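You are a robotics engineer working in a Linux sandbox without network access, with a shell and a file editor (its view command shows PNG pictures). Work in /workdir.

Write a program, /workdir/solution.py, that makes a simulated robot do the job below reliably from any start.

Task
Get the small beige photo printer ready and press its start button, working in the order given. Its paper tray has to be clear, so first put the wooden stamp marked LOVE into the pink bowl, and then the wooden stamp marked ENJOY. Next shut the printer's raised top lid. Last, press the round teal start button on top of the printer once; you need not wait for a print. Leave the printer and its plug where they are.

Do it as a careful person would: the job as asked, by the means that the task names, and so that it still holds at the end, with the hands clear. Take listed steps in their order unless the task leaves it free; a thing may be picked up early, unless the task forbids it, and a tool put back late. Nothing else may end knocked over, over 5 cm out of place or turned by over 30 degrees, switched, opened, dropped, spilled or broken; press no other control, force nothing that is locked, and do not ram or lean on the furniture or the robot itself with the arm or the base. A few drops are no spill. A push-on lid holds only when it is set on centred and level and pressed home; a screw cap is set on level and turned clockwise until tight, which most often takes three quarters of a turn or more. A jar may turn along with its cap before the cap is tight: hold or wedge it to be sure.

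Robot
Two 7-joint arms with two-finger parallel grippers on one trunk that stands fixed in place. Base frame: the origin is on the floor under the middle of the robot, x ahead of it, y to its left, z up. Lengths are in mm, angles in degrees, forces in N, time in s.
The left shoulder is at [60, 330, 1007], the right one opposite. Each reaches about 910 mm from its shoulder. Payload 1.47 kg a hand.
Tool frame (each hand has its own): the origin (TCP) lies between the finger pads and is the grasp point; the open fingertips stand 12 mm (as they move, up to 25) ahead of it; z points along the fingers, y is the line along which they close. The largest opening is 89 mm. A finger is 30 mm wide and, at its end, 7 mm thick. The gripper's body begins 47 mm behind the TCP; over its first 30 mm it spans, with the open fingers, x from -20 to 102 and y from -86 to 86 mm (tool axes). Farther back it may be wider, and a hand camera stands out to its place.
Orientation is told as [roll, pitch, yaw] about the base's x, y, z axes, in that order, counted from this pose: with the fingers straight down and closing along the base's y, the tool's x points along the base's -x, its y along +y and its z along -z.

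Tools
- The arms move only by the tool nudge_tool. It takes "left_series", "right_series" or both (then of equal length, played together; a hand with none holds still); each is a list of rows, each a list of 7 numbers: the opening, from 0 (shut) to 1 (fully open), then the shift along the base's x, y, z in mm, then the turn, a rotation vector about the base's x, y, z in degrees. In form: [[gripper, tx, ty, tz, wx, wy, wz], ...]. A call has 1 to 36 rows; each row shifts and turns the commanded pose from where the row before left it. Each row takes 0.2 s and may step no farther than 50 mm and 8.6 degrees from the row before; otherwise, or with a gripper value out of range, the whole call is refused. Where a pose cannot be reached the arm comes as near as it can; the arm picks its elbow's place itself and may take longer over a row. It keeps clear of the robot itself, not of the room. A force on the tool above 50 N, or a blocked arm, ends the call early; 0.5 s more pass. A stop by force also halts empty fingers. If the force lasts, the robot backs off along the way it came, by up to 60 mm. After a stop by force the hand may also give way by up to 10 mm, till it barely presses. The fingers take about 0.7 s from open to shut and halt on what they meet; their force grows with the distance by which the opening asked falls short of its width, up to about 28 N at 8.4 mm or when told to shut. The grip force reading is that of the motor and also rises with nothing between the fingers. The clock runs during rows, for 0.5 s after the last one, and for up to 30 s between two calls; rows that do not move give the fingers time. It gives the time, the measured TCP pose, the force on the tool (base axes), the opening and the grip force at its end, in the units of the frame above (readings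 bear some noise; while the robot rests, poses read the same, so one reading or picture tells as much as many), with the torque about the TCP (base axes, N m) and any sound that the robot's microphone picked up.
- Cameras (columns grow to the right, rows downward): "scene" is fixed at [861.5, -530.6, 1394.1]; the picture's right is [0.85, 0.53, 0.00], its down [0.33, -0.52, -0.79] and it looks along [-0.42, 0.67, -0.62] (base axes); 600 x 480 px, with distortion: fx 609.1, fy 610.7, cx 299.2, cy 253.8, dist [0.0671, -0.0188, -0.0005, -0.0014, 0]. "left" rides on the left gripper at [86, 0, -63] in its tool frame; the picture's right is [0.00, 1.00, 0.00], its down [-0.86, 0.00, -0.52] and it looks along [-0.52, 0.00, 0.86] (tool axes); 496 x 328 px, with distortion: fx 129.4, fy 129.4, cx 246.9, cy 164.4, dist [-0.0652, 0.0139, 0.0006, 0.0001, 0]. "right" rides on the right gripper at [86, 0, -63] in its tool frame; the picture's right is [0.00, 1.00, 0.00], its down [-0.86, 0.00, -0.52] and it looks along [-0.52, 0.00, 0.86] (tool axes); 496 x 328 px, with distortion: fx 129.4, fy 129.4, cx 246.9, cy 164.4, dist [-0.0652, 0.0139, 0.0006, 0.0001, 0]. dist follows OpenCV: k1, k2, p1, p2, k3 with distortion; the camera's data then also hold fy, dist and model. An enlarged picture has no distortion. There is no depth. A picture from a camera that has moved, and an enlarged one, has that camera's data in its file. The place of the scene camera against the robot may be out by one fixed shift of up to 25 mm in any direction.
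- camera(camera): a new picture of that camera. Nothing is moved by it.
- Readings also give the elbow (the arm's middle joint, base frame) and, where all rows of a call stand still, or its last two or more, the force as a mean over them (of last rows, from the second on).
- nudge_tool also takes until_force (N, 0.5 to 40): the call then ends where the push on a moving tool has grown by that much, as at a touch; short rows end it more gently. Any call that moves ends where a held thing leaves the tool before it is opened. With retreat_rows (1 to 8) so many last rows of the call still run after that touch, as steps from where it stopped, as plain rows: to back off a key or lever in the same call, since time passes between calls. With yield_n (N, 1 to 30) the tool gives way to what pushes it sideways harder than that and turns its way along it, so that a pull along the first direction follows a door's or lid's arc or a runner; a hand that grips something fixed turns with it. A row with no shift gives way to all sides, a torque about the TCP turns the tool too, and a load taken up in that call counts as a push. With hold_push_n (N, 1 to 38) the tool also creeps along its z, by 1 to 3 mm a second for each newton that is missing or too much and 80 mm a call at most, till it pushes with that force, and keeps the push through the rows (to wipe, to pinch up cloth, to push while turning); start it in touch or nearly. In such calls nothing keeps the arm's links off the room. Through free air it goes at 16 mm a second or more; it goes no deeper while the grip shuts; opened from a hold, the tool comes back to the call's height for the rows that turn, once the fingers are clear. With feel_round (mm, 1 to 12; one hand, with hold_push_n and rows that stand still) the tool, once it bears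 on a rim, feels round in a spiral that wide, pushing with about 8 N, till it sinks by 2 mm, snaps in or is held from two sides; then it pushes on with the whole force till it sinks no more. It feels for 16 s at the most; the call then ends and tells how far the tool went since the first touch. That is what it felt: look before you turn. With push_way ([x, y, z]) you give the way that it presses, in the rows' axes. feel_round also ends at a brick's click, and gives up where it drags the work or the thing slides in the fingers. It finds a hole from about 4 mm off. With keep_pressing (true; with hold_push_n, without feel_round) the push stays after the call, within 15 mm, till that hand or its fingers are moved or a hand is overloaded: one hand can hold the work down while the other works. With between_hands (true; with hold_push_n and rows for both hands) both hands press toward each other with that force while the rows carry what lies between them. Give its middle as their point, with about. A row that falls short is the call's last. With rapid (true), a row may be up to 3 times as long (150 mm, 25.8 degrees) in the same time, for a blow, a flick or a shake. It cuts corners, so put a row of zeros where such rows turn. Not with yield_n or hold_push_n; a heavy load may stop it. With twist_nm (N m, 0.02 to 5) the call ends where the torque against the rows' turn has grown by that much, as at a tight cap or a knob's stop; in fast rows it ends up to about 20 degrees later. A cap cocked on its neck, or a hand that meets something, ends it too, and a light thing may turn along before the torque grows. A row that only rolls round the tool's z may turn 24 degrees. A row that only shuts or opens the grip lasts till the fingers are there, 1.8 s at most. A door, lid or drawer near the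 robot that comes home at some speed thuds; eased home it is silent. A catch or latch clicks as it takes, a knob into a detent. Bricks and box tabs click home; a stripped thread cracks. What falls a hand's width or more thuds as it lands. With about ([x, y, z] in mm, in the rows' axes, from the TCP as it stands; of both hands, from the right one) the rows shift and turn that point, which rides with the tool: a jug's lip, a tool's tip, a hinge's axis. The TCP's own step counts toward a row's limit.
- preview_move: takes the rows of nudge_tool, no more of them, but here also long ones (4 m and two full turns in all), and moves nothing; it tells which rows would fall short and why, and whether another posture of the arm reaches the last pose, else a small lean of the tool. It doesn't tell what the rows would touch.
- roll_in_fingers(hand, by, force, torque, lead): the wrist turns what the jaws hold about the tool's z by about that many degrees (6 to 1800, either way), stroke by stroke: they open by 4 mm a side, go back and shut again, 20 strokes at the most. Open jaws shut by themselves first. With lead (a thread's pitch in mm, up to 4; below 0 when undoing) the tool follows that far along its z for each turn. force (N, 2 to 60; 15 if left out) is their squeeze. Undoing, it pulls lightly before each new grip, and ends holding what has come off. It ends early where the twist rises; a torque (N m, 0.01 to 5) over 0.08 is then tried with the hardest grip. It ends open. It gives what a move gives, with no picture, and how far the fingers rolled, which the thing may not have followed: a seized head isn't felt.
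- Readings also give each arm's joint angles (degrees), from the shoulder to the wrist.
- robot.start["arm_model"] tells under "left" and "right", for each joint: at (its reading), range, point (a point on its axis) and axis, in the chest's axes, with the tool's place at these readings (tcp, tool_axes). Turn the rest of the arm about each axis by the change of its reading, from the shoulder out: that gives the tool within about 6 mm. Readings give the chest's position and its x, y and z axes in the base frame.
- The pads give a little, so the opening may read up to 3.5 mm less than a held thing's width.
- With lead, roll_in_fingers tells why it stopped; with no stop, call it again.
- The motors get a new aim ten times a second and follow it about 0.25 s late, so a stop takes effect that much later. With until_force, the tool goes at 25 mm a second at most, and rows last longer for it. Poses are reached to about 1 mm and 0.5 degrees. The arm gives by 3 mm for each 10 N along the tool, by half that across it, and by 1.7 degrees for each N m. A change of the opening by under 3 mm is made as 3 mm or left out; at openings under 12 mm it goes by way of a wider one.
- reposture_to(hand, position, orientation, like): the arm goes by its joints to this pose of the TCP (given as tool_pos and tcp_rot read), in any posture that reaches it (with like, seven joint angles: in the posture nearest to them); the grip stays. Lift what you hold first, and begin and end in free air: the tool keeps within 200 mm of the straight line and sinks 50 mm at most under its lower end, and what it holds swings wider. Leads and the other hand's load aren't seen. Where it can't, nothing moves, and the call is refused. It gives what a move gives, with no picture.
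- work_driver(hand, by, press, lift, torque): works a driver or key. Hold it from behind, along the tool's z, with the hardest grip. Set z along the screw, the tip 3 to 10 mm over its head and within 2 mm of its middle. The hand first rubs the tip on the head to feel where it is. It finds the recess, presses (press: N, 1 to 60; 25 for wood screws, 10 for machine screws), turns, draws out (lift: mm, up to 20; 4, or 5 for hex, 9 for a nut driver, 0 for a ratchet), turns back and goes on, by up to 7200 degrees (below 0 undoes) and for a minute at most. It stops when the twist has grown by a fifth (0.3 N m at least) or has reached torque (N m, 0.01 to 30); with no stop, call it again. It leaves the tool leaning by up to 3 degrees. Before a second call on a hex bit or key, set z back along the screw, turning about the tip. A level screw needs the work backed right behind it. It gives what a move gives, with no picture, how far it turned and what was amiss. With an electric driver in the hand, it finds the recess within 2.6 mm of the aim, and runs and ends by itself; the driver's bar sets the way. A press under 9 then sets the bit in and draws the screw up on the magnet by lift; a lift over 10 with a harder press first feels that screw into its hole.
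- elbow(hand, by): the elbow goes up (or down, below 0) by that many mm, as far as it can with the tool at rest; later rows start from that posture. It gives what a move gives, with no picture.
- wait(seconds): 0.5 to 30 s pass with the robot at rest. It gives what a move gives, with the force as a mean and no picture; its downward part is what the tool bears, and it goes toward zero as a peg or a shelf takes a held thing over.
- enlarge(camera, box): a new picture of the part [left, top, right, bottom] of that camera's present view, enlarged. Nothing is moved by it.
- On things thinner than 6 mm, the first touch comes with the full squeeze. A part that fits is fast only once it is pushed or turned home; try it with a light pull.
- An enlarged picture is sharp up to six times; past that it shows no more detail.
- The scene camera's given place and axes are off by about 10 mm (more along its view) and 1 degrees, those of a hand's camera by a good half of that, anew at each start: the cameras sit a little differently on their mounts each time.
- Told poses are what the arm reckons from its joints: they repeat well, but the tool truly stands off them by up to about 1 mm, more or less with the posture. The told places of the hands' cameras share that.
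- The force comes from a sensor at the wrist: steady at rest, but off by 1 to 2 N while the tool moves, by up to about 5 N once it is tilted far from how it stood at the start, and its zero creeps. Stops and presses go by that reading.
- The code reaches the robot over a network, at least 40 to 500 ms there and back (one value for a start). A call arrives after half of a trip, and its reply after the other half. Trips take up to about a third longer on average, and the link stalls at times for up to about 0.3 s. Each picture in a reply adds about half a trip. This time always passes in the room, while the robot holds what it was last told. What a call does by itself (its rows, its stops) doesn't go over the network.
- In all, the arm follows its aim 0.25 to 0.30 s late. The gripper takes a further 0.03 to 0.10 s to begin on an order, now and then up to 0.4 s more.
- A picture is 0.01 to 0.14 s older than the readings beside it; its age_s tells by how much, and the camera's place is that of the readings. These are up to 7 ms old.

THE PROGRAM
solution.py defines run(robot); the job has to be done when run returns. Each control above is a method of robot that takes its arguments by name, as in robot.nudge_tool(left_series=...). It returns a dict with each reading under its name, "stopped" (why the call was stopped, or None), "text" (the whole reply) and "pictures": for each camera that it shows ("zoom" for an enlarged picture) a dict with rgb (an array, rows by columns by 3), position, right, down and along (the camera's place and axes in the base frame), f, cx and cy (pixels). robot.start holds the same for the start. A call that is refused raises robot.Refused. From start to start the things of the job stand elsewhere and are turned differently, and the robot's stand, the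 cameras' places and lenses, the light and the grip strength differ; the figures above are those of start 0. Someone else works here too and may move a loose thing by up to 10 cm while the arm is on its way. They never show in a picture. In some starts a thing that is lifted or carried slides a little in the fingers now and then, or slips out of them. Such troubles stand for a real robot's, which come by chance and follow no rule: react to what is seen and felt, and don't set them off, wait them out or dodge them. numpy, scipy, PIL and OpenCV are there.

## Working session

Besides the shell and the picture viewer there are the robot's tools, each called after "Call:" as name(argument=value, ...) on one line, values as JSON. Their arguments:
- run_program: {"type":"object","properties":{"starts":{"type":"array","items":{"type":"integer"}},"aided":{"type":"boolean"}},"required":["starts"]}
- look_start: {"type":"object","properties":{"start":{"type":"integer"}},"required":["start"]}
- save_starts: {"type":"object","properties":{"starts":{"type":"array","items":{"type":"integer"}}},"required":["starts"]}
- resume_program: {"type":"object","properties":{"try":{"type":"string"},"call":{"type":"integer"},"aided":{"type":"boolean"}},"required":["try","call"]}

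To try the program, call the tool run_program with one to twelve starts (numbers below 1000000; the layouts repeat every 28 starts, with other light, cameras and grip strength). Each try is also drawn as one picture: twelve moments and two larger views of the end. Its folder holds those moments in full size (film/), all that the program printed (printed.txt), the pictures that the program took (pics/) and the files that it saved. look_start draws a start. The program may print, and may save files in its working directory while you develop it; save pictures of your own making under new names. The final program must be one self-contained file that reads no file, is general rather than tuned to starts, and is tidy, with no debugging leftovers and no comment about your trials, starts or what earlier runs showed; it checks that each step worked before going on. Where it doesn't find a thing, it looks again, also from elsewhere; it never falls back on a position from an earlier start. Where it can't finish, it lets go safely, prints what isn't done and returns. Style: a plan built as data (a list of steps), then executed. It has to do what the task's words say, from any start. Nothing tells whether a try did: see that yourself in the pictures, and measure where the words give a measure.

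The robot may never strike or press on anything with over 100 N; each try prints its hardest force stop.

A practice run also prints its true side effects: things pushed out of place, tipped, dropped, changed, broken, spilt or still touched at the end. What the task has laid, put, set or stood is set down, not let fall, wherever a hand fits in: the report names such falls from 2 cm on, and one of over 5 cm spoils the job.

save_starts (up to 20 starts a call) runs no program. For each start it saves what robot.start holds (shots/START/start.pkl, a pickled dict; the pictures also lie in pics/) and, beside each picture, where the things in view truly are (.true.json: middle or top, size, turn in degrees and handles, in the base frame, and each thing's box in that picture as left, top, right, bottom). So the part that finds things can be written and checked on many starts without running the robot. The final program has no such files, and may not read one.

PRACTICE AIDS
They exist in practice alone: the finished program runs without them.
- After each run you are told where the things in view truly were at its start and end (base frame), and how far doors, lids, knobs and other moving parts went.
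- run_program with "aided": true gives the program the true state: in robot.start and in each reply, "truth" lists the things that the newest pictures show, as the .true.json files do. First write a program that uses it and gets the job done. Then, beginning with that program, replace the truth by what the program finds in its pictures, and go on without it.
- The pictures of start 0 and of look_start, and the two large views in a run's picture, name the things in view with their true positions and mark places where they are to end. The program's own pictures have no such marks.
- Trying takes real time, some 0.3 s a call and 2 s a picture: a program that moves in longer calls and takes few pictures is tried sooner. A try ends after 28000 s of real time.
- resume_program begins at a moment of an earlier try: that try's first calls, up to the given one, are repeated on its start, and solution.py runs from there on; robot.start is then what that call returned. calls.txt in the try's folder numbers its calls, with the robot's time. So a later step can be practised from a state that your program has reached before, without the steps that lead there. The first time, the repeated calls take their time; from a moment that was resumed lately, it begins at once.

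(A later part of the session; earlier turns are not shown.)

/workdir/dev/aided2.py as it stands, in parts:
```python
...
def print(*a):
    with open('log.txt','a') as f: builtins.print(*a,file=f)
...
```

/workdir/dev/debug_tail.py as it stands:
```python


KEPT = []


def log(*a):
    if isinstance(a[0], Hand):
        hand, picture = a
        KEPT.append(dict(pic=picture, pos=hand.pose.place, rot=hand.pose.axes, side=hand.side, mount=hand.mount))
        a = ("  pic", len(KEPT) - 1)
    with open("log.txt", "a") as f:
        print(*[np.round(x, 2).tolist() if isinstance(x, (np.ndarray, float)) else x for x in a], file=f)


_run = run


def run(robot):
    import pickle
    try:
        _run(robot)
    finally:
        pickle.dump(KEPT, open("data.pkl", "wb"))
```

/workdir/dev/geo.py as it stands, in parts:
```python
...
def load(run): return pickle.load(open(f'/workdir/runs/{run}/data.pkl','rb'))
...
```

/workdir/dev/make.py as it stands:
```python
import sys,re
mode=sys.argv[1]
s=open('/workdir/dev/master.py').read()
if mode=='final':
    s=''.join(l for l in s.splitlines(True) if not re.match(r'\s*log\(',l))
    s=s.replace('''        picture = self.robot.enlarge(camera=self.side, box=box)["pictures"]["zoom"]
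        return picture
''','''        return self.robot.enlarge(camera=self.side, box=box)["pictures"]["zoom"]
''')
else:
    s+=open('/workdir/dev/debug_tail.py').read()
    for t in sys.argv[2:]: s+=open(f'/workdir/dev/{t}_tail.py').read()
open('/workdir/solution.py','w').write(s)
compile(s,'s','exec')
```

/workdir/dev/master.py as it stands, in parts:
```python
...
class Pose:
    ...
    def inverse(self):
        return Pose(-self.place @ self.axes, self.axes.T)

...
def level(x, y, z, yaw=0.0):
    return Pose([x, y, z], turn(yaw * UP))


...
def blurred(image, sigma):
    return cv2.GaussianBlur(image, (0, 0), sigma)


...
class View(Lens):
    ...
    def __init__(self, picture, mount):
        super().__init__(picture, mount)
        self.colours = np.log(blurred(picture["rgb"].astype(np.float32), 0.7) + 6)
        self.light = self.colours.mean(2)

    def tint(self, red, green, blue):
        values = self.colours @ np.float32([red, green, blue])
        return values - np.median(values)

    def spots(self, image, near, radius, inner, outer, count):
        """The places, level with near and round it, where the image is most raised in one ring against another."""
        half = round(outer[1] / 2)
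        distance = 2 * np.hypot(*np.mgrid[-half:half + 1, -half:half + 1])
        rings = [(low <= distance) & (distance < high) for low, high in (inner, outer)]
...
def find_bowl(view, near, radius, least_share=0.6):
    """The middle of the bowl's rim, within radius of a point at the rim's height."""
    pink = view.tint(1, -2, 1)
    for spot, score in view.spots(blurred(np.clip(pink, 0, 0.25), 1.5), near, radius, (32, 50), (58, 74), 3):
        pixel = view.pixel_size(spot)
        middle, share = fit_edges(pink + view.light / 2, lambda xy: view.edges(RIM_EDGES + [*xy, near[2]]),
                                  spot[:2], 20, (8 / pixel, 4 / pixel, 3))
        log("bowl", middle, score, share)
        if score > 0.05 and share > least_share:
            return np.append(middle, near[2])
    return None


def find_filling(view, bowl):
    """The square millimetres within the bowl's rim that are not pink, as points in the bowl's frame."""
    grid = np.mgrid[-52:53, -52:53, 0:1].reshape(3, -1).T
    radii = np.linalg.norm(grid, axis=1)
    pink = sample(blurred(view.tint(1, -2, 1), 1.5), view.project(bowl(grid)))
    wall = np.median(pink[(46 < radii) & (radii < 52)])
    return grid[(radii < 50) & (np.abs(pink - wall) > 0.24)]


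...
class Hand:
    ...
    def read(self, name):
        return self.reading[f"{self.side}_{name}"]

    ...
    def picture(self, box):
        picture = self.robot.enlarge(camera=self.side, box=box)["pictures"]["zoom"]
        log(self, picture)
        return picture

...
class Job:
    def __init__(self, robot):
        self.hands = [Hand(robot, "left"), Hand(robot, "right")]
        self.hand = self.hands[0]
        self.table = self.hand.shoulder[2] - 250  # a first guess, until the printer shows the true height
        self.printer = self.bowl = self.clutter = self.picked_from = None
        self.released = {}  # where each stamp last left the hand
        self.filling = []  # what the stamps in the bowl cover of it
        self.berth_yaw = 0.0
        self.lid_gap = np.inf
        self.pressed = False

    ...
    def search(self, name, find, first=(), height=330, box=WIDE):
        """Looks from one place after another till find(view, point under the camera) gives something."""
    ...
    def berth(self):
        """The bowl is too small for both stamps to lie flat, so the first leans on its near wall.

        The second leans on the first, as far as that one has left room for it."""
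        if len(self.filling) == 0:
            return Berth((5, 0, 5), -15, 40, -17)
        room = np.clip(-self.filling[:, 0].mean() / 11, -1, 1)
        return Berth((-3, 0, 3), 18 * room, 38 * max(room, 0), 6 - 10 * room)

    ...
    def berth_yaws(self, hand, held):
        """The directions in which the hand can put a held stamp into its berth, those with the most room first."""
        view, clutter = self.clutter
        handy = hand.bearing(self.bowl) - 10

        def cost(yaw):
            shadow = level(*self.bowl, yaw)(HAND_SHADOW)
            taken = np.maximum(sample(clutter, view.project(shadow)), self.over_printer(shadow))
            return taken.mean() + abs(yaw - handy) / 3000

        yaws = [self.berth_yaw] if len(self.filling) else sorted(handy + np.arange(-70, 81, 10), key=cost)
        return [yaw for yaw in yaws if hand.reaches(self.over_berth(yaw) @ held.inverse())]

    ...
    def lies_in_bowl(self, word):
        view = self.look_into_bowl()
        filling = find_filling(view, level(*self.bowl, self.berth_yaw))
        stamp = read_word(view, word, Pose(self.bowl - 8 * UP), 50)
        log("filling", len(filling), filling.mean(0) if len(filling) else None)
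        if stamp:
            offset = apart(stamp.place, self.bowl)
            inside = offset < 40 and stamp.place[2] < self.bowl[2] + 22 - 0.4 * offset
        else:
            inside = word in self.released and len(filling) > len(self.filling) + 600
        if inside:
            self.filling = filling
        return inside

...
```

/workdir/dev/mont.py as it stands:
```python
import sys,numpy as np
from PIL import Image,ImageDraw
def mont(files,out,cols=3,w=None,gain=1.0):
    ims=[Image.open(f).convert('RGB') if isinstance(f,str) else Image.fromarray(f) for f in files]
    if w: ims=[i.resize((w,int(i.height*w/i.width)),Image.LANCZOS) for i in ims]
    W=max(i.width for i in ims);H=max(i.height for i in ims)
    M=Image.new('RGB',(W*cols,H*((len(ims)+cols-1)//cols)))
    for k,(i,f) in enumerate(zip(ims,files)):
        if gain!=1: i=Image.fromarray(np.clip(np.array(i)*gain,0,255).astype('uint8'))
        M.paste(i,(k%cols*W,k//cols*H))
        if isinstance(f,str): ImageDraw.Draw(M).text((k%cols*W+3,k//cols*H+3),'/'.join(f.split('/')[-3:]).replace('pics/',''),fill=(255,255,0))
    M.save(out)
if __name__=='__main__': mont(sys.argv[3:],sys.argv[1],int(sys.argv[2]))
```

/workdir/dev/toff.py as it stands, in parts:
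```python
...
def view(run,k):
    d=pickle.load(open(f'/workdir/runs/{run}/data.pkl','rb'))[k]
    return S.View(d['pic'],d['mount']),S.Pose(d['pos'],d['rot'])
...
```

View /tmp/m.png

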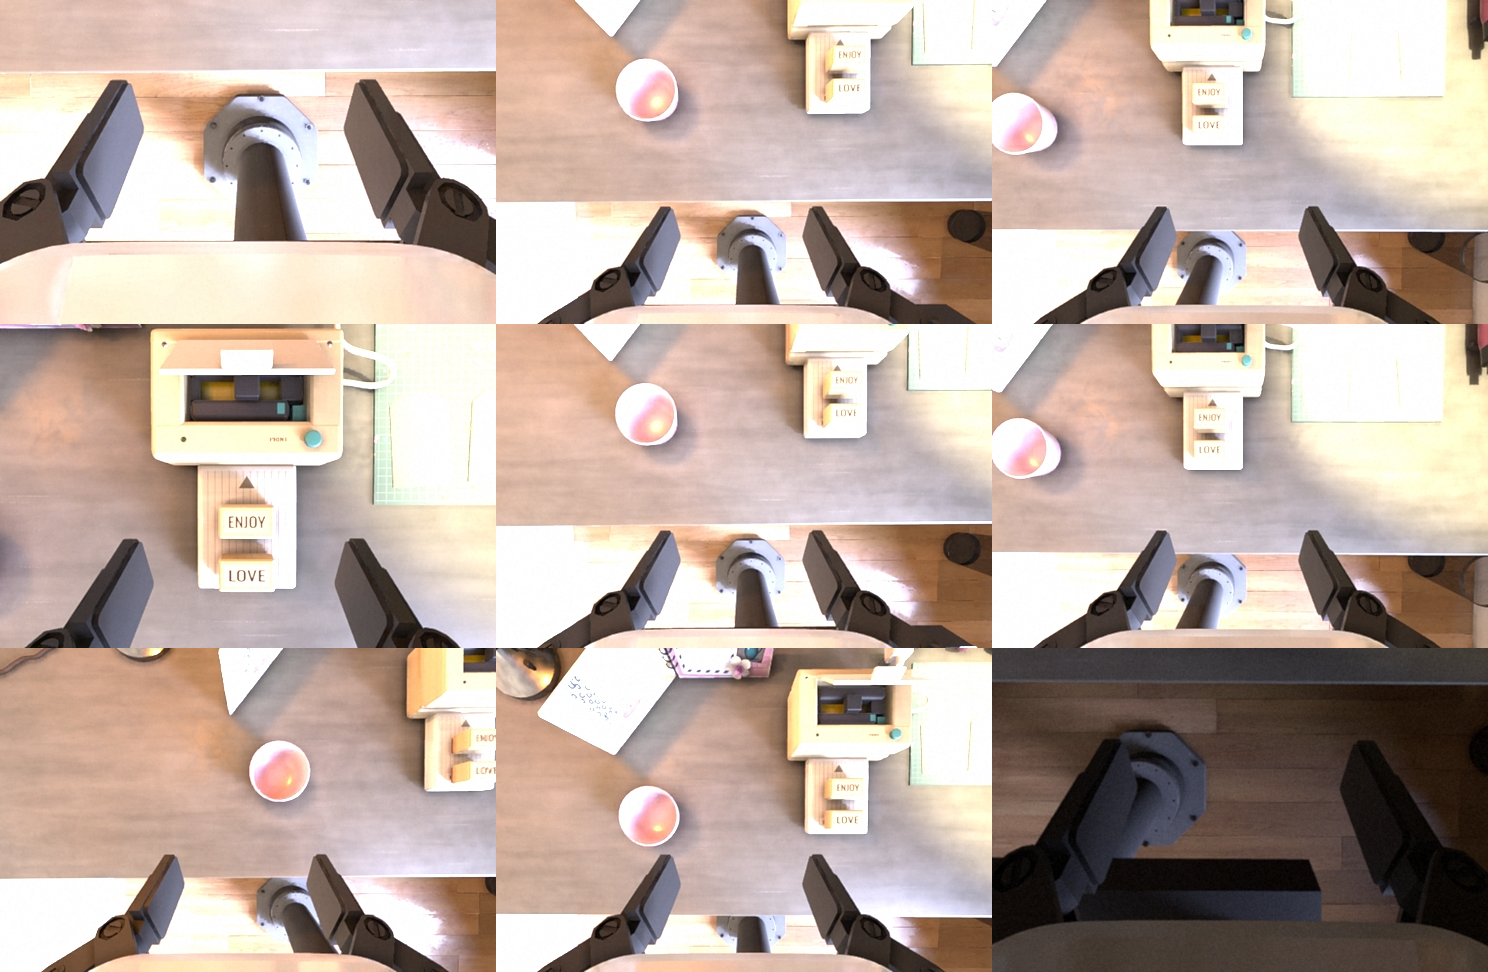

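```bash
cd /workdir && python3 - <<'E'
import glob,json,numpy as np,re
from PIL import Image
seen={}
for d in sorted(glob.glob('runs/*_start*')):
    m=re.search(r'start(\d+)',d); s=int(m.group(1))
    fs=sorted(glob.glob(d+'/pics/*_zoom.png'))
    if len(fs)<3 or s in seen: continue
    # table picture: first with camera looking down at 330
    for f in fs[:4]:
        j=json.load(open(f[:-3]+'json'))
        if abs(j['f']-165)<25 and j['position'][0]>450:
            im=np.array(Image.open(f).convert('RGB')).astype(float)
            top=im[:170]
            l0=np.array(Image.open(d+'/pics/000_left.png').convert('RGB')).astype(float) if glob.glob(d+'/pics/000_left.png') else np.zeros((2,2,3))
            seen[s]=(np.median(top),(top.max(2)>=250).mean(),l0.mean())
            break
a=sorted(seen.items(),key=lambda kv:kv[1][0])
print(len(a))
print(' '.join(f'{s}:{v[0]:.0f}/{v[1]:.2f}/{v[2]:.0f}' for s,v in a))
E
python3 - <<'E'
import sys
sys.path.insert(0,'/workdir/dev')
from mont import mont
mont(['/workdir/runs/026_start99/pics/000_left.png','/workdir/runs/026_start99/pics/000_right.png','/workdir/runs/026_start98/pics/000_left.png','/workdir/runs/026_start98/pics/000_right.png'],'/tmp/m.png',2)
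E
ls /workdir/shots | wc -l
```

```text
116
70:52/0.00/66 89:52/0.00/63 64:55/0.00/61 24:57/0.00/54 45:57/0.00/72 317:57/0.00/71 55:58/0.00/70 335:58/0.00/51 348:58/0.00/84 289:59/0.00/61 92:59/0.00/75 320:60/0.00/66 378:60/0.00/77 386:60/0.00/68 40:61/0.00/63 53:61/0.00/71 345:61/0.00/69 87:61/0.00/59 27:62/0.00/67 31:62/0.00/65 38:62/0.00/63 41:62/0.00/64 82:62/0.00/64 319:62/0.00/73 341:62/0.00/78 353:62/0.00/69 96:62/0.00/77 21:63/0.00/90 33:63/0.00/75 61:63/0.00/60 80:63/0.00/90 298:63/0.00/68 324:63/0.00/69 42:64/0.00/67 66:64/0.00/69 79:64/0.00/66 296:64/0.00/70 346:64/0.00/63 100:64/0.00/71 20:65/0.00/74 54:65/0.00/68 56:65/0.00/71 71:65/0.00/69 326:65/0.00/75 329:65/0.00/78 364:65/0.00/67 22:66/0.00/90 50:66/0.00/71 57:66/0.00/70 91:66/0.00/65 102:66/0.00/67 93:66/0.00/59 94:66/0.00/63 97:66/0.00/72 313:67/0.00/61 390:67/0.00/73 26:68/0.00/87 28:68/0.00/67 34:68/0.00/61 48:68/0.00/90 51:68/0.00/71 301:68/0.00/68 336:68/0.00/66 90:68/0.00/70 29:69/0.00/70 59:69/0.00/73 73:69/0.00/69 74:69/0.00/64 307:69/0.00/81 44:70/0.00/81 68:70/0.00/91 83:70/0.00/68 84:70/0.00/63 285:70/0.00/69 318:70/0.00/77 86:70/0.00/80 371:70/0.00/77 98:70/0.00/75 62:71/0.00/61 65:71/0.00/90 88:71/0.00/85 32:72/0.00/87 39:72/0.00/47 60:72/0.00/71 63:72/0.00/73 85:72/0.00/69 46:73/0.00/74 72:73/0.00/63 95:73/0.00/63 19:74/0.00/72 67:74/0.00/86 23:75/0.00/89 103:75/0.00/74 308:76/0.00/74 25:77/0.00/80 36:77/0.00/80 78:77/0.00/86 81:77/0.00/72 35:78/0.00/70 47:78/0.00/62 49:78/0.00/79 291:78/0.00/62 77:79/0.00/87 292:79/0.00/85 58:80/0.00/87 30:81/0.00/83 101:81/0.00/79 43:82/0.00/78 76:82/0.00/67 37:83/0.01/98 75:84/0.00/86 104:84/0.00/60 383:85/0.00/69 52:87/0.00/106 69:96/0.01/88 99:194/0.24/194
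28
```

View /tmp/m.png

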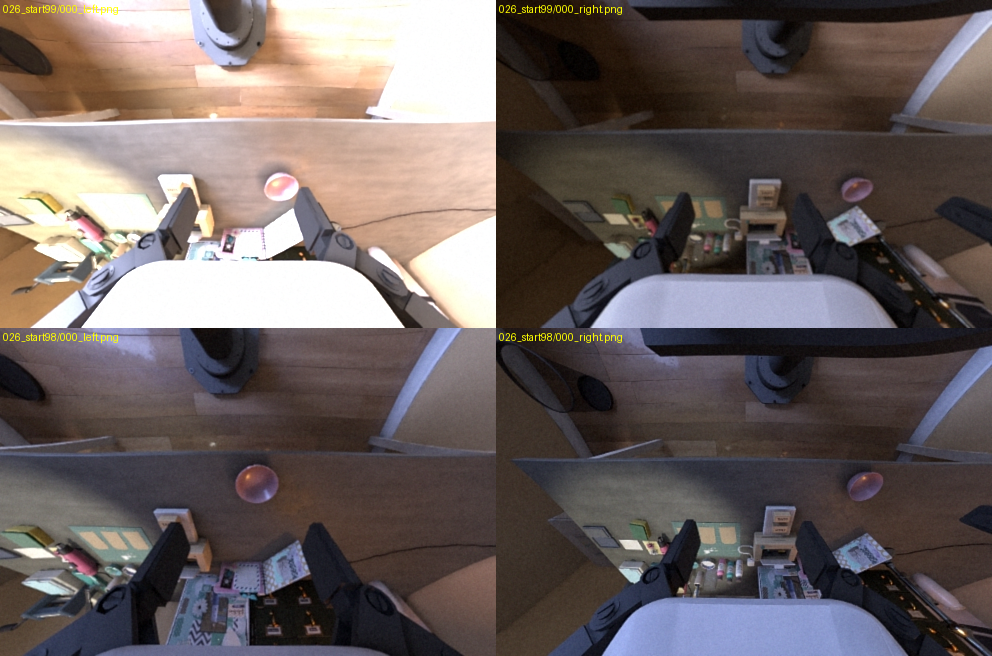

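Call:
save_starts(starts=[1000,1001,1002,1003,1004,1005,1006,1007,1008,1009,1010,1011,1012,1013,1014,1015,1016,1017,1018,1019])

```text
shots/1000: start.pkl, pics/000_scene.true.json, pics/000_right.true.json, pics/000_left.true.json
shots/1001: start.pkl, pics/000_scene.true.json, pics/000_right.true.json, pics/000_left.true.json
shots/1002: start.pkl, pics/000_scene.true.json, pics/000_right.true.json, pics/000_left.true.json
shots/1003: start.pkl, pics/000_scene.true.json, pics/000_right.true.json, pics/000_left.true.json
shots/1004: start.pkl, pics/000_scene.true.json, pics/000_right.true.json, pics/000_left.true.json
shots/1005: start.pkl, pics/000_scene.true.json, pics/000_right.true.json, pics/000_left.true.json
shots/1006: start.pkl, pics/000_scene.true.json, pics/000_right.true.json, pics/000_left.true.json
shots/1007: start.pkl, pics/000_scene.true.json, pics/000_right.true.json, pics/000_left.true.json
shots/1008: start.pkl, pics/000_scene.true.json, pics/000_right.true.json, pics/000_left.true.json
shots/1009: start.pkl, pics/000_scene.true.json, pics/000_right.true.json, pics/000_left.true.json
shots/1010: start.pkl, pics/000_scene.true.json, pics/000_right.true.json, pics/000_left.true.json
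shots/1011: start.pkl, pics/000_scene.true.json, pics/000_right.true.json, pics/000_left.true.json
shots/1012: start.pkl, pics/000_scene.true.json, pics/000_right.true.json, pics/000_left.true.json
shots/1013: start.pkl, pics/000_scene.true.json, pics/000_right.true.json, pics/000_left.true.json
shots/1014: start.pkl, pics/000_scene.true.json, pics/000_right.true.json, pics/000_left.true.json
shots/1015: start.pkl, pics/000_scene.true.json, pics/000_right.true.json, pics/000_left.true.json
shots/1016: start.pkl, pics/000_scene.true.json, pics/000_right.true.json, pics/000_left.true.json
shots/1017: start.pkl, pics/000_scene.true.json, pics/000_right.true.json, pics/000_left.true.json
shots/1018: start.pkl, pics/000_scene.true.json, pics/000_right.true.json, pics/000_left.true.json
shots/1019: start.pkl, pics/000_scene.true.json, pics/000_right.true.json, pics/000_left.true.json
```

```bash
cd /workdir; cp dev/master.py dev/v026.py; python3 - <<'E'
import glob,numpy as np,re
from PIL import Image
seen={}
for d in sorted(glob.glob('runs/*_start*'))+sorted(glob.glob('shots/*')):
    s=int(re.search(r'(\d+)$',d).group(1))
    try: seen[s]=[np.array(Image.open(glob.glob(d+f'/pics/*_{c}.png')[0]).convert('RGB')).mean() for c in ('left','right','scene')]
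    except Exception as e: pass
A=np.array(list(seen.values()));S=list(seen)
print(len(S))
for k,c in enumerate(('left','right','scene')):
    o=np.argsort(A[:,k]); print(c,[(S[i],round(A[i,k])) for i in list(o[:4])+list(o[-5:])])
E
```

```text
155
left [(39, 47), (335, 51), (24, 54), (93, 59), (11, 91), (1005, 93), (37, 98), (52, 106), (99, 194)]
right [(26, 46), (42, 54), (34, 55), (20, 55), (85, 90), (68, 90), (7, 91), (88, 92), (341, 93)]
scene [(51, 44), (20, 56), (1014, 58), (40, 58), (21, 97), (308, 100), (1007, 106), (1017, 108), (378, 114)]
```

```bash
cd /workdir && grep -n "log(" dev/master.py | cut -c1-170; python3 - <<'E'
p='/workdir/dev/master.py'
s=open(p).read()
s=s.replace("""        self.light = self.colours.mean(2)

""","""        self.light = self.colours.mean(2)
        self.glare = np.clip((self.colours[..., 1] - np.log(220)) / 0.15, 0, 1)  # 1 where it is washed out to white

""",1)
s=s.replace("""    pink = view.tint(1, -2, 1)
    for spot, score""","""    pink = view.tint(1, -2, 1) + view.glare / 4
    for spot, score""",1)
open(p,'w').write(s)
E
python3 dev/make.py debug; cat dev/lg.sh; cat dev/moved_tail.py | head -40
```

```text
210:        self.colours = np.log(blurred(picture["rgb"].astype(np.float32), 0.7) + 6)
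259:    log("mount", mount, share)
266:    log("printer", values, share)
281:    log("find printer", score, printer.place, printer.yaw)
288:    log("button", shift, share)
303:    log("lid", angles[dark][[0, -1]] if dark.any() else 0)
314:        log("bowl", middle, score, share)
368:    log("flat", word, stamp.place, stamp.yaw, match)
372:        log("tilted", word, stamp.place, stamp.yaw, stamp.axes[:, 2], match)
393:        log("block", values, share)
461:            log("  at", self.side, self.reading["t"], self.pose.place, self.read("ft_force"), self.read("gripper_width"), (self.reading["stopped"] or "")[:140], [l fo
509:        log(self, picture)
767:        log("held", change.place, pitch)
805:        log("rest", hand.pose(held.place)[2] - self.bowl[2])
833:        log("filling", len(filling), filling.mean(0) if len(filling) else None)
878:        log("gap", self.lid_gap)
921:        log("==", step.what)
926:            log("TROUBLE", trouble)
#!/bin/bash
# lg.sh run from_regex nlines
awk -v pat="$2" -v n=$3 -v k=${4:-1} '$0 ~ pat {c++} c>=k && i<n {print; i++}' /workdir/runs/$1/log.txt | sed 's/ the commanded pose.*//; s/stopped in row/STOP/; s/(left hand): the force on the tool//; s/  at left/ @/; s/ \[\]$//' | cut -c1-130


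# practice harness: the bowl is believed to be elsewhere when each stamp is first carried
_carry, _run2, MOVED = Job.carry_to_bowl, run, {}


def carry(self, word, held):
    if word not in MOVED:
        while True:
            a, r = MOVED["rng"].uniform(-np.pi, np.pi), MOVED["rng"].uniform(40, 100)
            shift = r * np.array([np.cos(a), np.sin(a), 0])
            if not self.over_printer(ring(*(self.bowl + shift), 70, 12)).any() and self.bowl[0] + shift[0] < 690:
                break
        MOVED[word] = shift
        self.bowl = self.bowl + shift
        log("MOVED", -shift)
    return _carry(self, word, held)


Job.carry_to_bowl = carry
del PLAN[5:7]


def run(robot):
    MOVED["rng"] = np.random.default_rng(int(robot.start["pictures"]["scene"]["rgb"].sum()))
    _run2(robot)
```

Call:
run_program(starts=[99])

```text
start 99: the program crashed; ended at 16 s after 5 calls; force stops 0; side effects: none; picture: runs/028_start99/film.png
truly, at the start (base frame, mm): love stamp middle [640.0, -130.0, 799.0], turned -90.0 degrees; pink bead bowl middle [647.0, 220.0, 780.0], turned 126.0 degrees; enjoy stamp middle [695.0, -130.0, 799.0], turned -90.0 degrees; printer lid middle [839.0, -130.0, 859.0], turned to 44.7 degrees (shut 0.0, open 100.0); print key middle [776.0, -192.0, 831.0], slid to -0.0 (shut 0.0, open 3.0)
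truly, at the end (base frame, mm): love stamp middle [640.0, -130.0, 799.0], turned -90.0 degrees; pink bead bowl middle [647.0, 220.0, 780.0], turned 126.0 degrees; enjoy stamp middle [695.0, -130.0, 799.0], turned -90.0 degrees; printer lid middle [839.0, -130.0, 859.0], turned to 44.7 degrees (shut 0.0, open 100.0); print key middle [776.0, -192.0, 831.0], slid to -0.0 (shut 0.0, open 3.0); photo printer middle [748.0, -130.0, 794.0], turned -90.0 degrees
truly, parts that move: printer lid turns from 0 (shut) to 100 (open) degrees: 44.7 at the start, 44.7 to 44.7 on the way, 44.7 at the end; print key slides from 0 (shut) to 3 (open) mm: -0 at the start, -0 to -0 on the way, -0 at the end
Traceback (most recent call last):
  File "solution.py", line 965, in run
    _run(robot)
    ~~~~^^^^^^^
  File "solution.py", line 938, in run
    if not carry_out(job, step):
           ~~~~~~~~~^^^^^^^^^^^
  File "solution.py", line 924, in carry_out
    step.action(job, *step.arguments)
    ~~~~~~~~~~~^^^^^^^^^^^^^^^^^^^^^^
  File "solution.py", line 623, in find_the_printer
    self.printer = self.search("printer", find)
                   ~~~~~~~~~~~^^^^^^^^^^^^^^^^^
  File "solution.py", line 601, in search
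    found = find(self.look_down(point, height, box), point[:2])
  File "solution.py", line 619, in find
    self.bowl = find_bowl(view, np.append(point, self.table + BOWL_HEIGHT), 400, 0.3)
                ~~~~~~~~~^^^^^^^^^^^^^^^^^^^^^^^^^^^^^^^^^^^^^^^^^^^^^^^^^^^^^^^^^^^^
  File "solution.py", line 311, in find_bowl
    for spot, score in view.spots(blurred(np.clip(pink, 0, 0.25), 1.5), near, radius, (32, 50), (58, 74), 3):
                       ~~~~~~~~~~^^^^^^^^^^^^^^^^^^^^^^^^^^^^^^^^^^^^^^^^^^^^^^^^^^^^^^^^^^^^^^^^^^^^^^^^^^^
  File "solution.py", line 224, in spots
    scores = cv2.matchTemplate(self.flatten(image, Pose(near), size, size, 0.5),
cv2.error: OpenCV(4.12.0) /io/opencv/modules/imgproc/src/templmatch.cpp:1168: error: (-215:Assertion failed) (depth == CV_8U || depth == CV_32F) && type == _templ.type() && _img.dims() <= 2 in function 'matchTemplate'
```

```bash
cd /workdir && python3 - <<'E'
p='/workdir/dev/master.py'
s=open(p).read()
s=s.replace("""        self.colours = np.log(blurred(picture["rgb"].astype(np.float32), 0.7) + 6)
        self.light = self.colours.mean(2)
        self.glare = np.clip((self.colours[..., 1] - np.log(220)) / 0.15, 0, 1)  # 1 where it is washed out to white
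""","""        rgb = blurred(picture["rgb"].astype(np.float32), 0.7)
        self.colours = np.log(rgb + 6)
        self.light = self.colours.mean(2)
        self.glare = np.clip((rgb[..., 1] - 215) / 35, 0, 1)  # 1 where the colour is washed out
""",1)
open(p,'w').write(s)
E
python3 dev/make.py debug
```

```text
(no output)
```

Call:
run_program(starts=[99])

```text
start 99: the program ran to its end; ended at 143 s after 82 calls; force stops 0; side effects: none; picture: runs/029_start99/film.png
truly, at the start (base frame, mm): love stamp middle [640.0, -130.0, 799.0], turned -90.0 degrees; pink bead bowl middle [647.0, 220.0, 780.0], turned 126.0 degrees; enjoy stamp middle [695.0, -130.0, 799.0], turned -90.0 degrees; printer lid middle [839.0, -130.0, 859.0], turned to 44.7 degrees (shut 0.0, open 100.0); print key middle [776.0, -192.0, 831.0], slid to -0.0 (shut 0.0, open 3.0)
truly, at the end (base frame, mm): love stamp middle [635.0, 225.0, 784.0], turned -111.0 degrees; pink bead bowl middle [647.0, 220.0, 780.0], turned 126.0 degrees; enjoy stamp middle [661.0, 214.0, 794.0], turned -112.0 degrees; printer lid middle [827.0, -130.0, 832.0], turned to -0.0 degrees (shut 0.0, open 100.0); print key middle [776.0, -192.0, 831.0], slid to -0.0 (shut 0.0, open 3.0)
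truly, parts that move: printer lid turns from 0 (shut) to 100 (open) degrees: 44.7 at the start, -0 to 44.7 on the way, -0 at the end; print key slides from 0 (shut) to 3 (open) mm: -0 at the start, -0 to 3 on the way, -0 at the end; pink page turns from 0 (shut) to 186 (open) degrees: 10.6 at the start, 10.6 to 10.6 on the way, 10.6 at the end; teal page turns from 0 (shut) to 182 (open) degrees: 6.8 at the start, 6.8 to 6.8 on the way, 6.8 at the end; gold dotted page turns from 0 (shut) to 178 (open) degrees: 3.2 at the start, 3.2 to 3.2 on the way, 3.2 at the end; album cover turns from 0 (shut) to 194 (open) degrees: 139.3 at the start, 139.3 to 139.3 on the way, 139.3 at the end; lamp button slides from 0 (shut) to 4 (open) mm: -0 at the start, -0 to -0 on the way, -0 at the end
Done.
```

```bash
cd /workdir && grep -v "^  at" runs/029_start99/log.txt | cut -c1-130 | tr '\n' '|' | sed 's/|  pic/\npic/g'; python3 - <<'E'
import sys,pickle
sys.path.insert(0,'/workdir/dev')
from mont import mont
D=pickle.load(open('/workdir/runs/029_start99/data.pkl','rb'))
print(len(D),[d['side'][0] for d in D])
mont([d['pic']['rgb'] for d in D[6:22]],'/tmp/m.png',4,w=400)
E
```

```text
== turn the cameras to the table|== find the printer
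pic 0|mount [1.53, 3.93, -5.13, 0.13, -0.08, 0.1] 0.97
pic 1|bowl [648.18, 219.94] 0.12 0.86|find printer 0.24112256 [381.05, 189.99, 857.0] -98.0
pic 2|find printer 0.7624682 [771.84, -129.49, 833.0] -0.0
pic 3|printer [775.04, -130.31, 830.23, 0.22] 0.89|== find the pink bowl
pic 4|bowl [648.4, 219.43] 0.11 1.0|== put the stamp LOVE into the bowl
pic 5|flat LOVE [640.88, -130.22, 797.07] -0.13 0.96
pic 6|flat LOVE [640.79, -129.81, 797.95] -0.01 0.97
pic 7|flat LOVE [640.45, -129.9, 798.21] 0.05 0.98
pic 8|bowl [646.06, 219.86] 0.1 0.53|flat LOVE [623.43, 229.58, 836.51] -19.75 0.98|held [-0.32, -0.26, -0.07] 0.0
pic 9|bowl [675.4, 206.48] 0.09 0.18|bowl [685.29, 246.3] 0.0 0.08|bowl [685.29, 246.3] 0.0 0.08
pic 10|bowl [646.31, 219.69] 0.07 0.54|flat LOVE [620.81, 229.51, 837.0] -20.22 0.98|held [-0.11, 0.11, -0.21] -0.0
pic 11|bowl [675.06, 206.95] 0.08 0.17|bowl [677.71, 252.98] 0.0 0.03|bowl [677.71, 252.98] 0.0 0.03
pic 12|bowl [646.45, 219.89] 0.08 0.51|flat LOVE [621.16, 229.25, 836.68] -20.3 0.98|held [0.33, 0.18, -0.32] 0.0
pic 13|bowl [647.92, 219.97] 0.11 0.36|flat LOVE [632.18, 225.3, 824.74] -20.5 0.99|held [0.09, -0.19, -0.25] -0.02|rest -19.51
pic 14|bowl [647.08, 219.41] 0.14 0.85|flat LOVE [642.26, 221.41, 776.8] -21.59 0.85|tilted LOVE [633.72, 224.3, 782.82] -20.25 [0.6, -0.21, 0.77] 0.97|filling 3327 [6.33, 3.54, 0.0]|== put the stamp ENJOY into the bowl
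pic 15|flat ENJOY [695.99, -129.99, 797.81] 0.04 0.95
pic 16|flat ENJOY [695.6, -130.14, 797.86] 0.06 0.97
pic 17|flat ENJOY [695.44, -129.79, 798.23] 0.07 0.98
pic 18|bowl [645.87, 219.85] 0.1 0.54|flat ENJOY [624.97, 227.18, 836.77] -20.25 0.98|held [0.39, -0.66, -0.59] -0.04
pic 19|bowl [646.54, 219.69] 0.08 0.54|flat ENJOY [636.86, 223.16, 837.0] -20.79 0.98|held [-0.19, -0.27, 0.27] -0.04|rest 16.67
pic 20|bowl [648.34, 219.08] 0.13 0.88|flat ENJOY [670.15, 211.07, 788.59] -20.74 0.68|tilted ENJOY [662.56, 214.01, 793.74] -21.95 [0.68, -0.26, 0.69] 0.96|filling 2082 [0.6, 9.04, 0.0]|== shut the printer's lid
pic 21|mount [-0.86, -0.35, -3.03, 0.0, -0.01, -0.26] 0.97
pic 22|printer [776.37, -128.91, 828.78, -0.14] 0.95|lid [9.0, 44.0]|gap -0.23
pic 23|printer [776.13, -128.96, 828.69, -0.16] 0.96|lid 0|== press the start button
pic 24|button [1.1, 0.1] 0.94|== take the hands clear|25 ['l', 'l', 'l', 'l', 'l', 'l', 'l', 'l', 'l', 'l', 'l', 'l', 'l', 'l', 'l', 'l', 'l', 'l', 'l', 'l', 'l', 'r', 'r', 'r', 'r']
```

View /tmp/m.png

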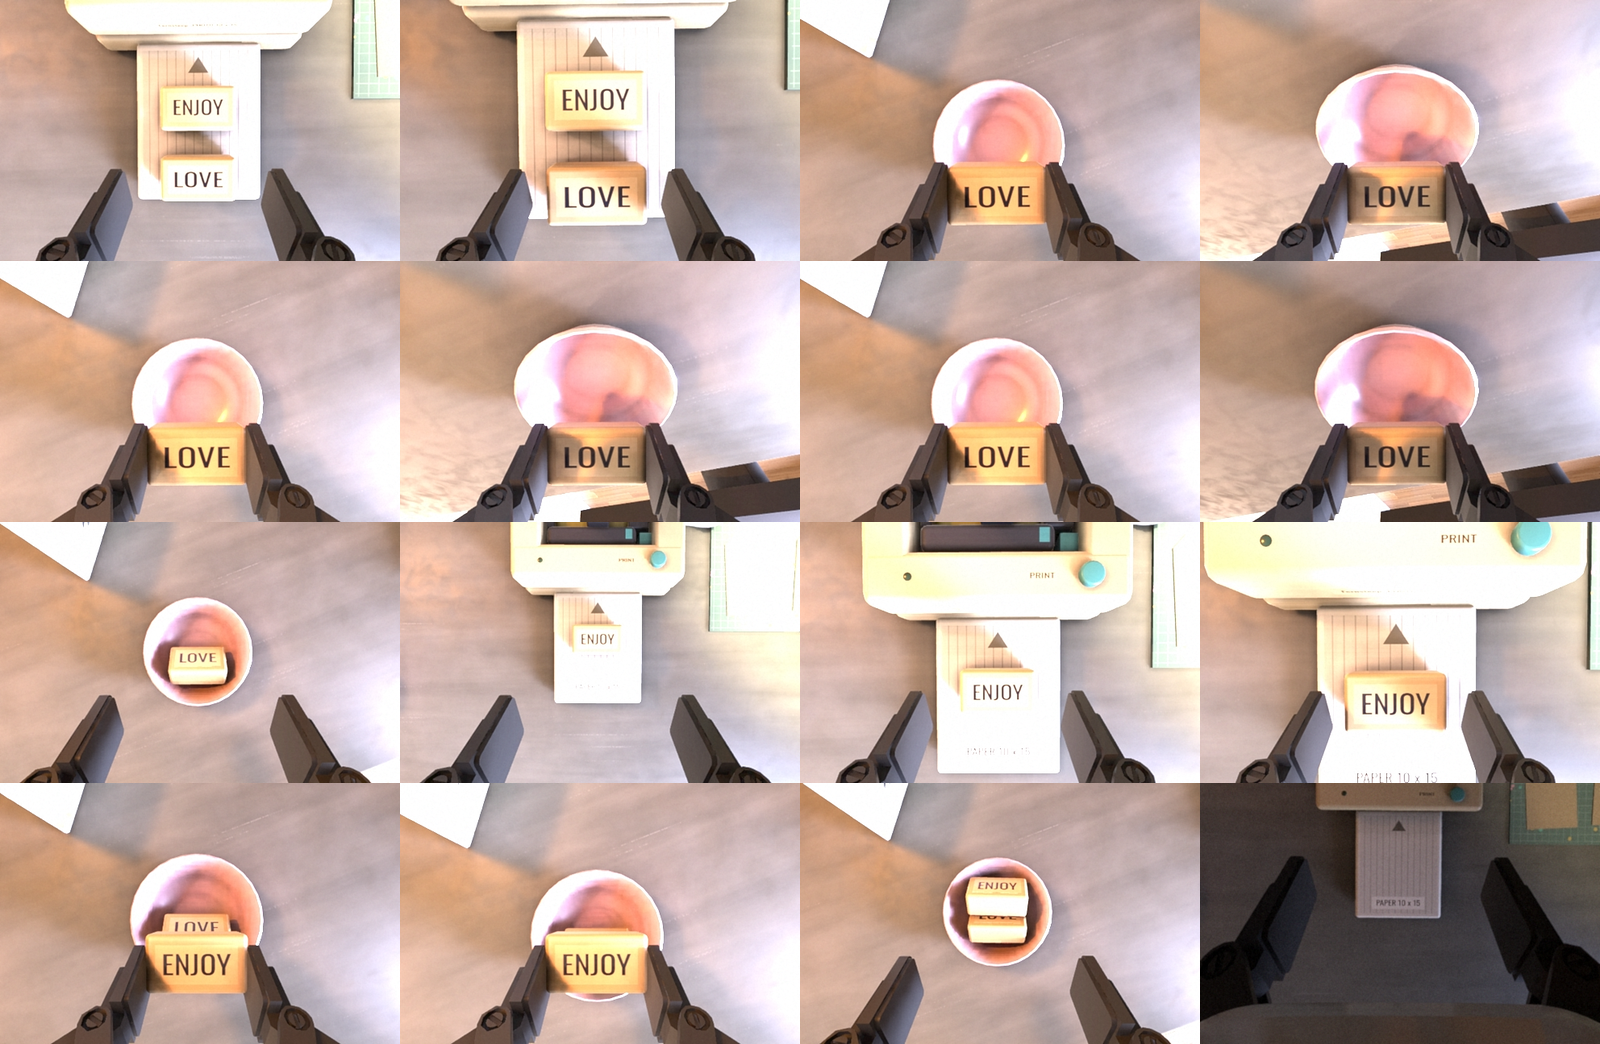

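```bash
cd /workdir && python3 - <<'E'
import glob,re,ast,numpy as np
rows=[]
for f in sorted(glob.glob('runs/0[12][0-9]_start*/log.txt')):
    if f[5:8] not in ('015','016','024','029','019','025'): continue
    L=[l.strip() for l in open(f) if not l.startswith('  at')]
    for i,l in enumerate(L):
        if l.startswith('filling'):
            m=re.match(r'filling (\d+) (\[.*\])',l)
            w=L[i-1]
            if m and 'LOVE' in w:
                mm=re.match(r'(\w+) LOVE (\[.*?\]) (\S+) .*?(\S+)$',w)
                b=[x for x in L[:i] if x.startswith('bowl')][-1]
                bowl=np.array(ast.literal_eval(re.search(r'\[.*?\]',b).group()))
                p=np.array(ast.literal_eval(mm.group(2))); yaw=np.radians(float(mm.group(3)))
                d=p[:2]-bowl
                rows.append((f[5:-8],int(m.group(1)),ast.literal_eval(m.group(2))[0],round(d@[np.cos(yaw),np.sin(yaw)],1),float(mm.group(4))))
            break
print(len(rows))
print(' | '.join(f'{r[0][4:].replace("start","")} {r[1]} {r[2]:.0f} {r[3]:.0f} {r[4]}' for r in rows))
E
```

```text
47
61 2018 -13 -14 0.98 | 62 1980 -11 -13 0.99 | 63 2046 -13 -14 0.99 | 64 2043 -13 -14 0.98 | 65 2331 -14 -14 0.97 | 66 1885 -12 -13 0.98 | 67 2169 -16 -14 0.98 | 68 2088 -13 -15 0.98 | 69 1928 -13 -14 0.98 | 70 2124 -13 -14 0.98 | 71 2179 -13 -14 0.98 | 72 2024 -14 -14 0.98 | 73 2037 -13 -14 0.98 | 74 1985 -13 -14 0.98 | 75 2036 -14 -14 0.98 | 76 2068 -12 -12 0.99 | 77 2191 -12 -14 0.98 | 78 1907 -14 -15 0.97 | 79 2163 -12 -14 0.98 | 80 2010 -12 -13 0.98 | 81 2076 -13 -14 0.98 | 82 2123 -14 -15 0.98 | 83 1986 -14 -15 0.99 | 84 2141 -14 -16 0.98 | 308 2069 -13 -14 0.97 | 318 2173 -13 -13 0.98 | 336 2072 -15 -15 0.98 | 341 2013 -14 -14 0.98 | 345 2106 -12 -14 0.98 | 346 1991 -13 -14 0.98 | 348 2175 -15 -14 0.97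 | 353 1993 -12 -14 0.98 | 85 2092 -12 -14 0.99 | 86 2057 -12 -14 0.98 | 87 1929 -14 -15 0.98 | 88 1735 -14 -14 0.99 | 89 2015 -13 -14 0.97 | 90 117 -23 -35 0.54 | 91 2032 -13 -14 0.98 | 92 2224 -13 -14 0.98 | 364 2048 -14 -15 0.97 | 371 2065 -13 -14 0.98 | 378 2067 -14 -14 0.98 | 383 2143 -14 -15 0.98 | 386 45 -13 27 0.52 | 390 2092 -13 -14 0.97 | 99 3327 6 -14 0.97
```

```bash
cd /workdir && python3 - <<'E'
p='/workdir/dev/master.py'
s=open(p).read()
def rep(a,b):
    global s
    assert s.count(a)==1,a
    s=s.replace(a,b)
rep("""        rgb = blurred(picture["rgb"].astype(np.float32), 0.7)
        self.colours = np.log(rgb + 6)
        self.light = self.colours.mean(2)
        self.glare = np.clip((rgb[..., 1] - 215) / 35, 0, 1)  # 1 where the colour is washed out
""","""        self.rgb = blurred(picture["rgb"].astype(np.float32), 0.7)
        self.colours = np.log(self.rgb + 6)
        self.light = self.colours.mean(2)
""")
rep("""        return values - np.median(values)
""","""        return values - np.median(values)

    def pinkness(self):
        \"\"\"Where the picture is washed out to white, the colour is lost and may well be pink.\"\"\"
        return self.tint(1, -2, 1) + np.clip((self.rgb[..., 1:].min(2) - 215) / 35, 0, 1) / 4
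""")
rep("pink = view.tint(1, -2, 1) + view.glare / 4","pink = view.pinkness()")
rep("blurred(view.tint(1, -2, 1), 1.5)","blurred(view.pinkness(), 1.5)")
rep("""        self.filling = []  # what the stamps in the bowl cover of it
""","""        self.covered = 0  # the area that the stamps in the bowl cover of it
        self.last_offset = None  # of the last stamp in the bowl from its middle, toward berth_yaw
""")
rep("if len(self.filling) == 0:","if self.last_offset is None:")
rep("-self.filling[:, 0].mean() / 11","-self.last_offset / 11")
rep("yaws = [self.berth_yaw] if len(self.filling) else sorted(handy + np.arange(-70, 81, 10), key=cost)",
    "yaws = sorted(handy + np.arange(-70, 81, 10), key=cost) if self.last_offset is None else [self.berth_yaw]")
rep("""        filling = find_filling(view, level(*self.bowl, self.berth_yaw))
""","""        bowl = level(*self.bowl, self.berth_yaw)
        filling = find_filling(view, bowl)
""")
rep("len(filling) > len(self.filling) + 600","len(filling) > self.covered + 600")
rep("""            self.filling = filling
""","""            self.covered = len(filling)
            self.last_offset = bowl.inverse()(stamp.place)[0] if stamp else filling[:, 0].mean()
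""")
open(p,'w').write(s)
E
grep -n "self.filling" dev/*.py | grep -v "^dev/v0"
cat > dev/tglare.py <<'E'
import sys,glob,re,ast,pickle,numpy as np
from multiprocessing import Pool
src=open('/workdir/dev/master.py').read()
M={}; OUT=[]
exec(compile(src,'m','exec'),M); M['log']=lambda *a:OUT.append(a)
def one(f):
    D=pickle.load(open(f[:-7]+'data.pkl','rb'))
    L=[l.strip() for l in open(f) if not l.startswith('  at')]
    res=[];pic=None;bowl=None
    for l in L:
        if l.startswith('pic'): pic=int(l.split()[1])
        if l.startswith('bowl'): bowl=ast.literal_eval(re.search(r'\[.*?\]',l).group())
        if l.startswith('filling'):
            d=D[pic]; r=[]
            for target in (None,150,195):
                p=dict(d['pic'])
                if target and np.median(p['rgb'])<120: p['rgb']=np.clip(p['rgb']*(target/np.median(D[1]['pic']['rgb'][:170])),0,255).astype('uint8')
                v=M['View'](p,d['mount']); near=np.array([*bowl,801.])
                b=M['find_bowl'](v,near+[10,10,0],110)
                r.append(('%d'%len(M['find_filling'](v,M['Pose'](near))))+('' if b is not None and np.linalg.norm(b-near)<3 else '!'))
            res.append('/'.join(r))
    return f[9+9:-8].split('_')[-1],res
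fs=[f for f in sorted(glob.glob('/workdir/runs/0[12][0-9]_start*/log.txt')) if f.split('/')[-2][:3] in ('016','024','029')]
with Pool(4) as P:
    for n,r in P.map(one,fs): print(n,*r)
E
python3 dev/tglare.py
```

```text
start73 2020/1855/3003 3742/3433/2375
start74 1988/2145/2132 2099/2155/2202 3914/4023/3563
start75 2068/2124/1905 3999/4070/3979
start76 2017/2102/2137 3686/3800/2956
start77 2170/2147/1757 3909/3971/3205
start78 1936/1900/2508 3865/3856/3315
start79 2258/2323/1848 4117/4356/3604
start80 1992/1973/2184 3807/3848/2490
start81 2018/1829/1717 3917/3879/2778
start82 2120/2079/1777 3917/4004/2987
start83 1917/1794/2464 3800/3819/2697
start84 2172/2087/2056 3955/4006/3940
start85 2084/1746/1250 3897/3652/1294
start86 2052/1929/2187 3971/3869/3112
start87 1946/2078/2022 3903/3970/3222
start88 1709/1672/2983 3486/3438/2668
start89 2053/2053/2534 3950/3109/2798
start90 118/192/1943 2176/2301/2131 2218/2298/3685 3727/3952/3583
start91 2042/2072/3404 3913/3975/3558
start92 2243/2188/2279 4134/4282/3982
start99 1499/1499/1499 2048/2048/2048
```

```bash
cd /workdir && cat > dev/glare_tail.py <<'E'


# practice harness: both hand cameras over- or underexposed
_picture, _run3, GAIN = Hand.picture, run, {}


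def picture(self, box):
    p = dict(_picture(self, box))
    p["rgb"] = np.clip(p["rgb"] * GAIN[self.side], 0, 255).astype(np.uint8)
    KEPT[-1]["pic"] = p
    return p


Hand.picture = picture


def run(robot):
    target = [200, 200, 200, 32][int(robot.start["pictures"]["scene"]["rgb"].sum()) % 4]
    for side in ("left", "right"):
        GAIN[side] = target / robot.start["pictures"][side]["rgb"].mean()
    print("gain", np.round(list(GAIN.values()), 2))
    _run3(robot)
E
python3 dev/make.py debug glare
```

```text
(no output)
```

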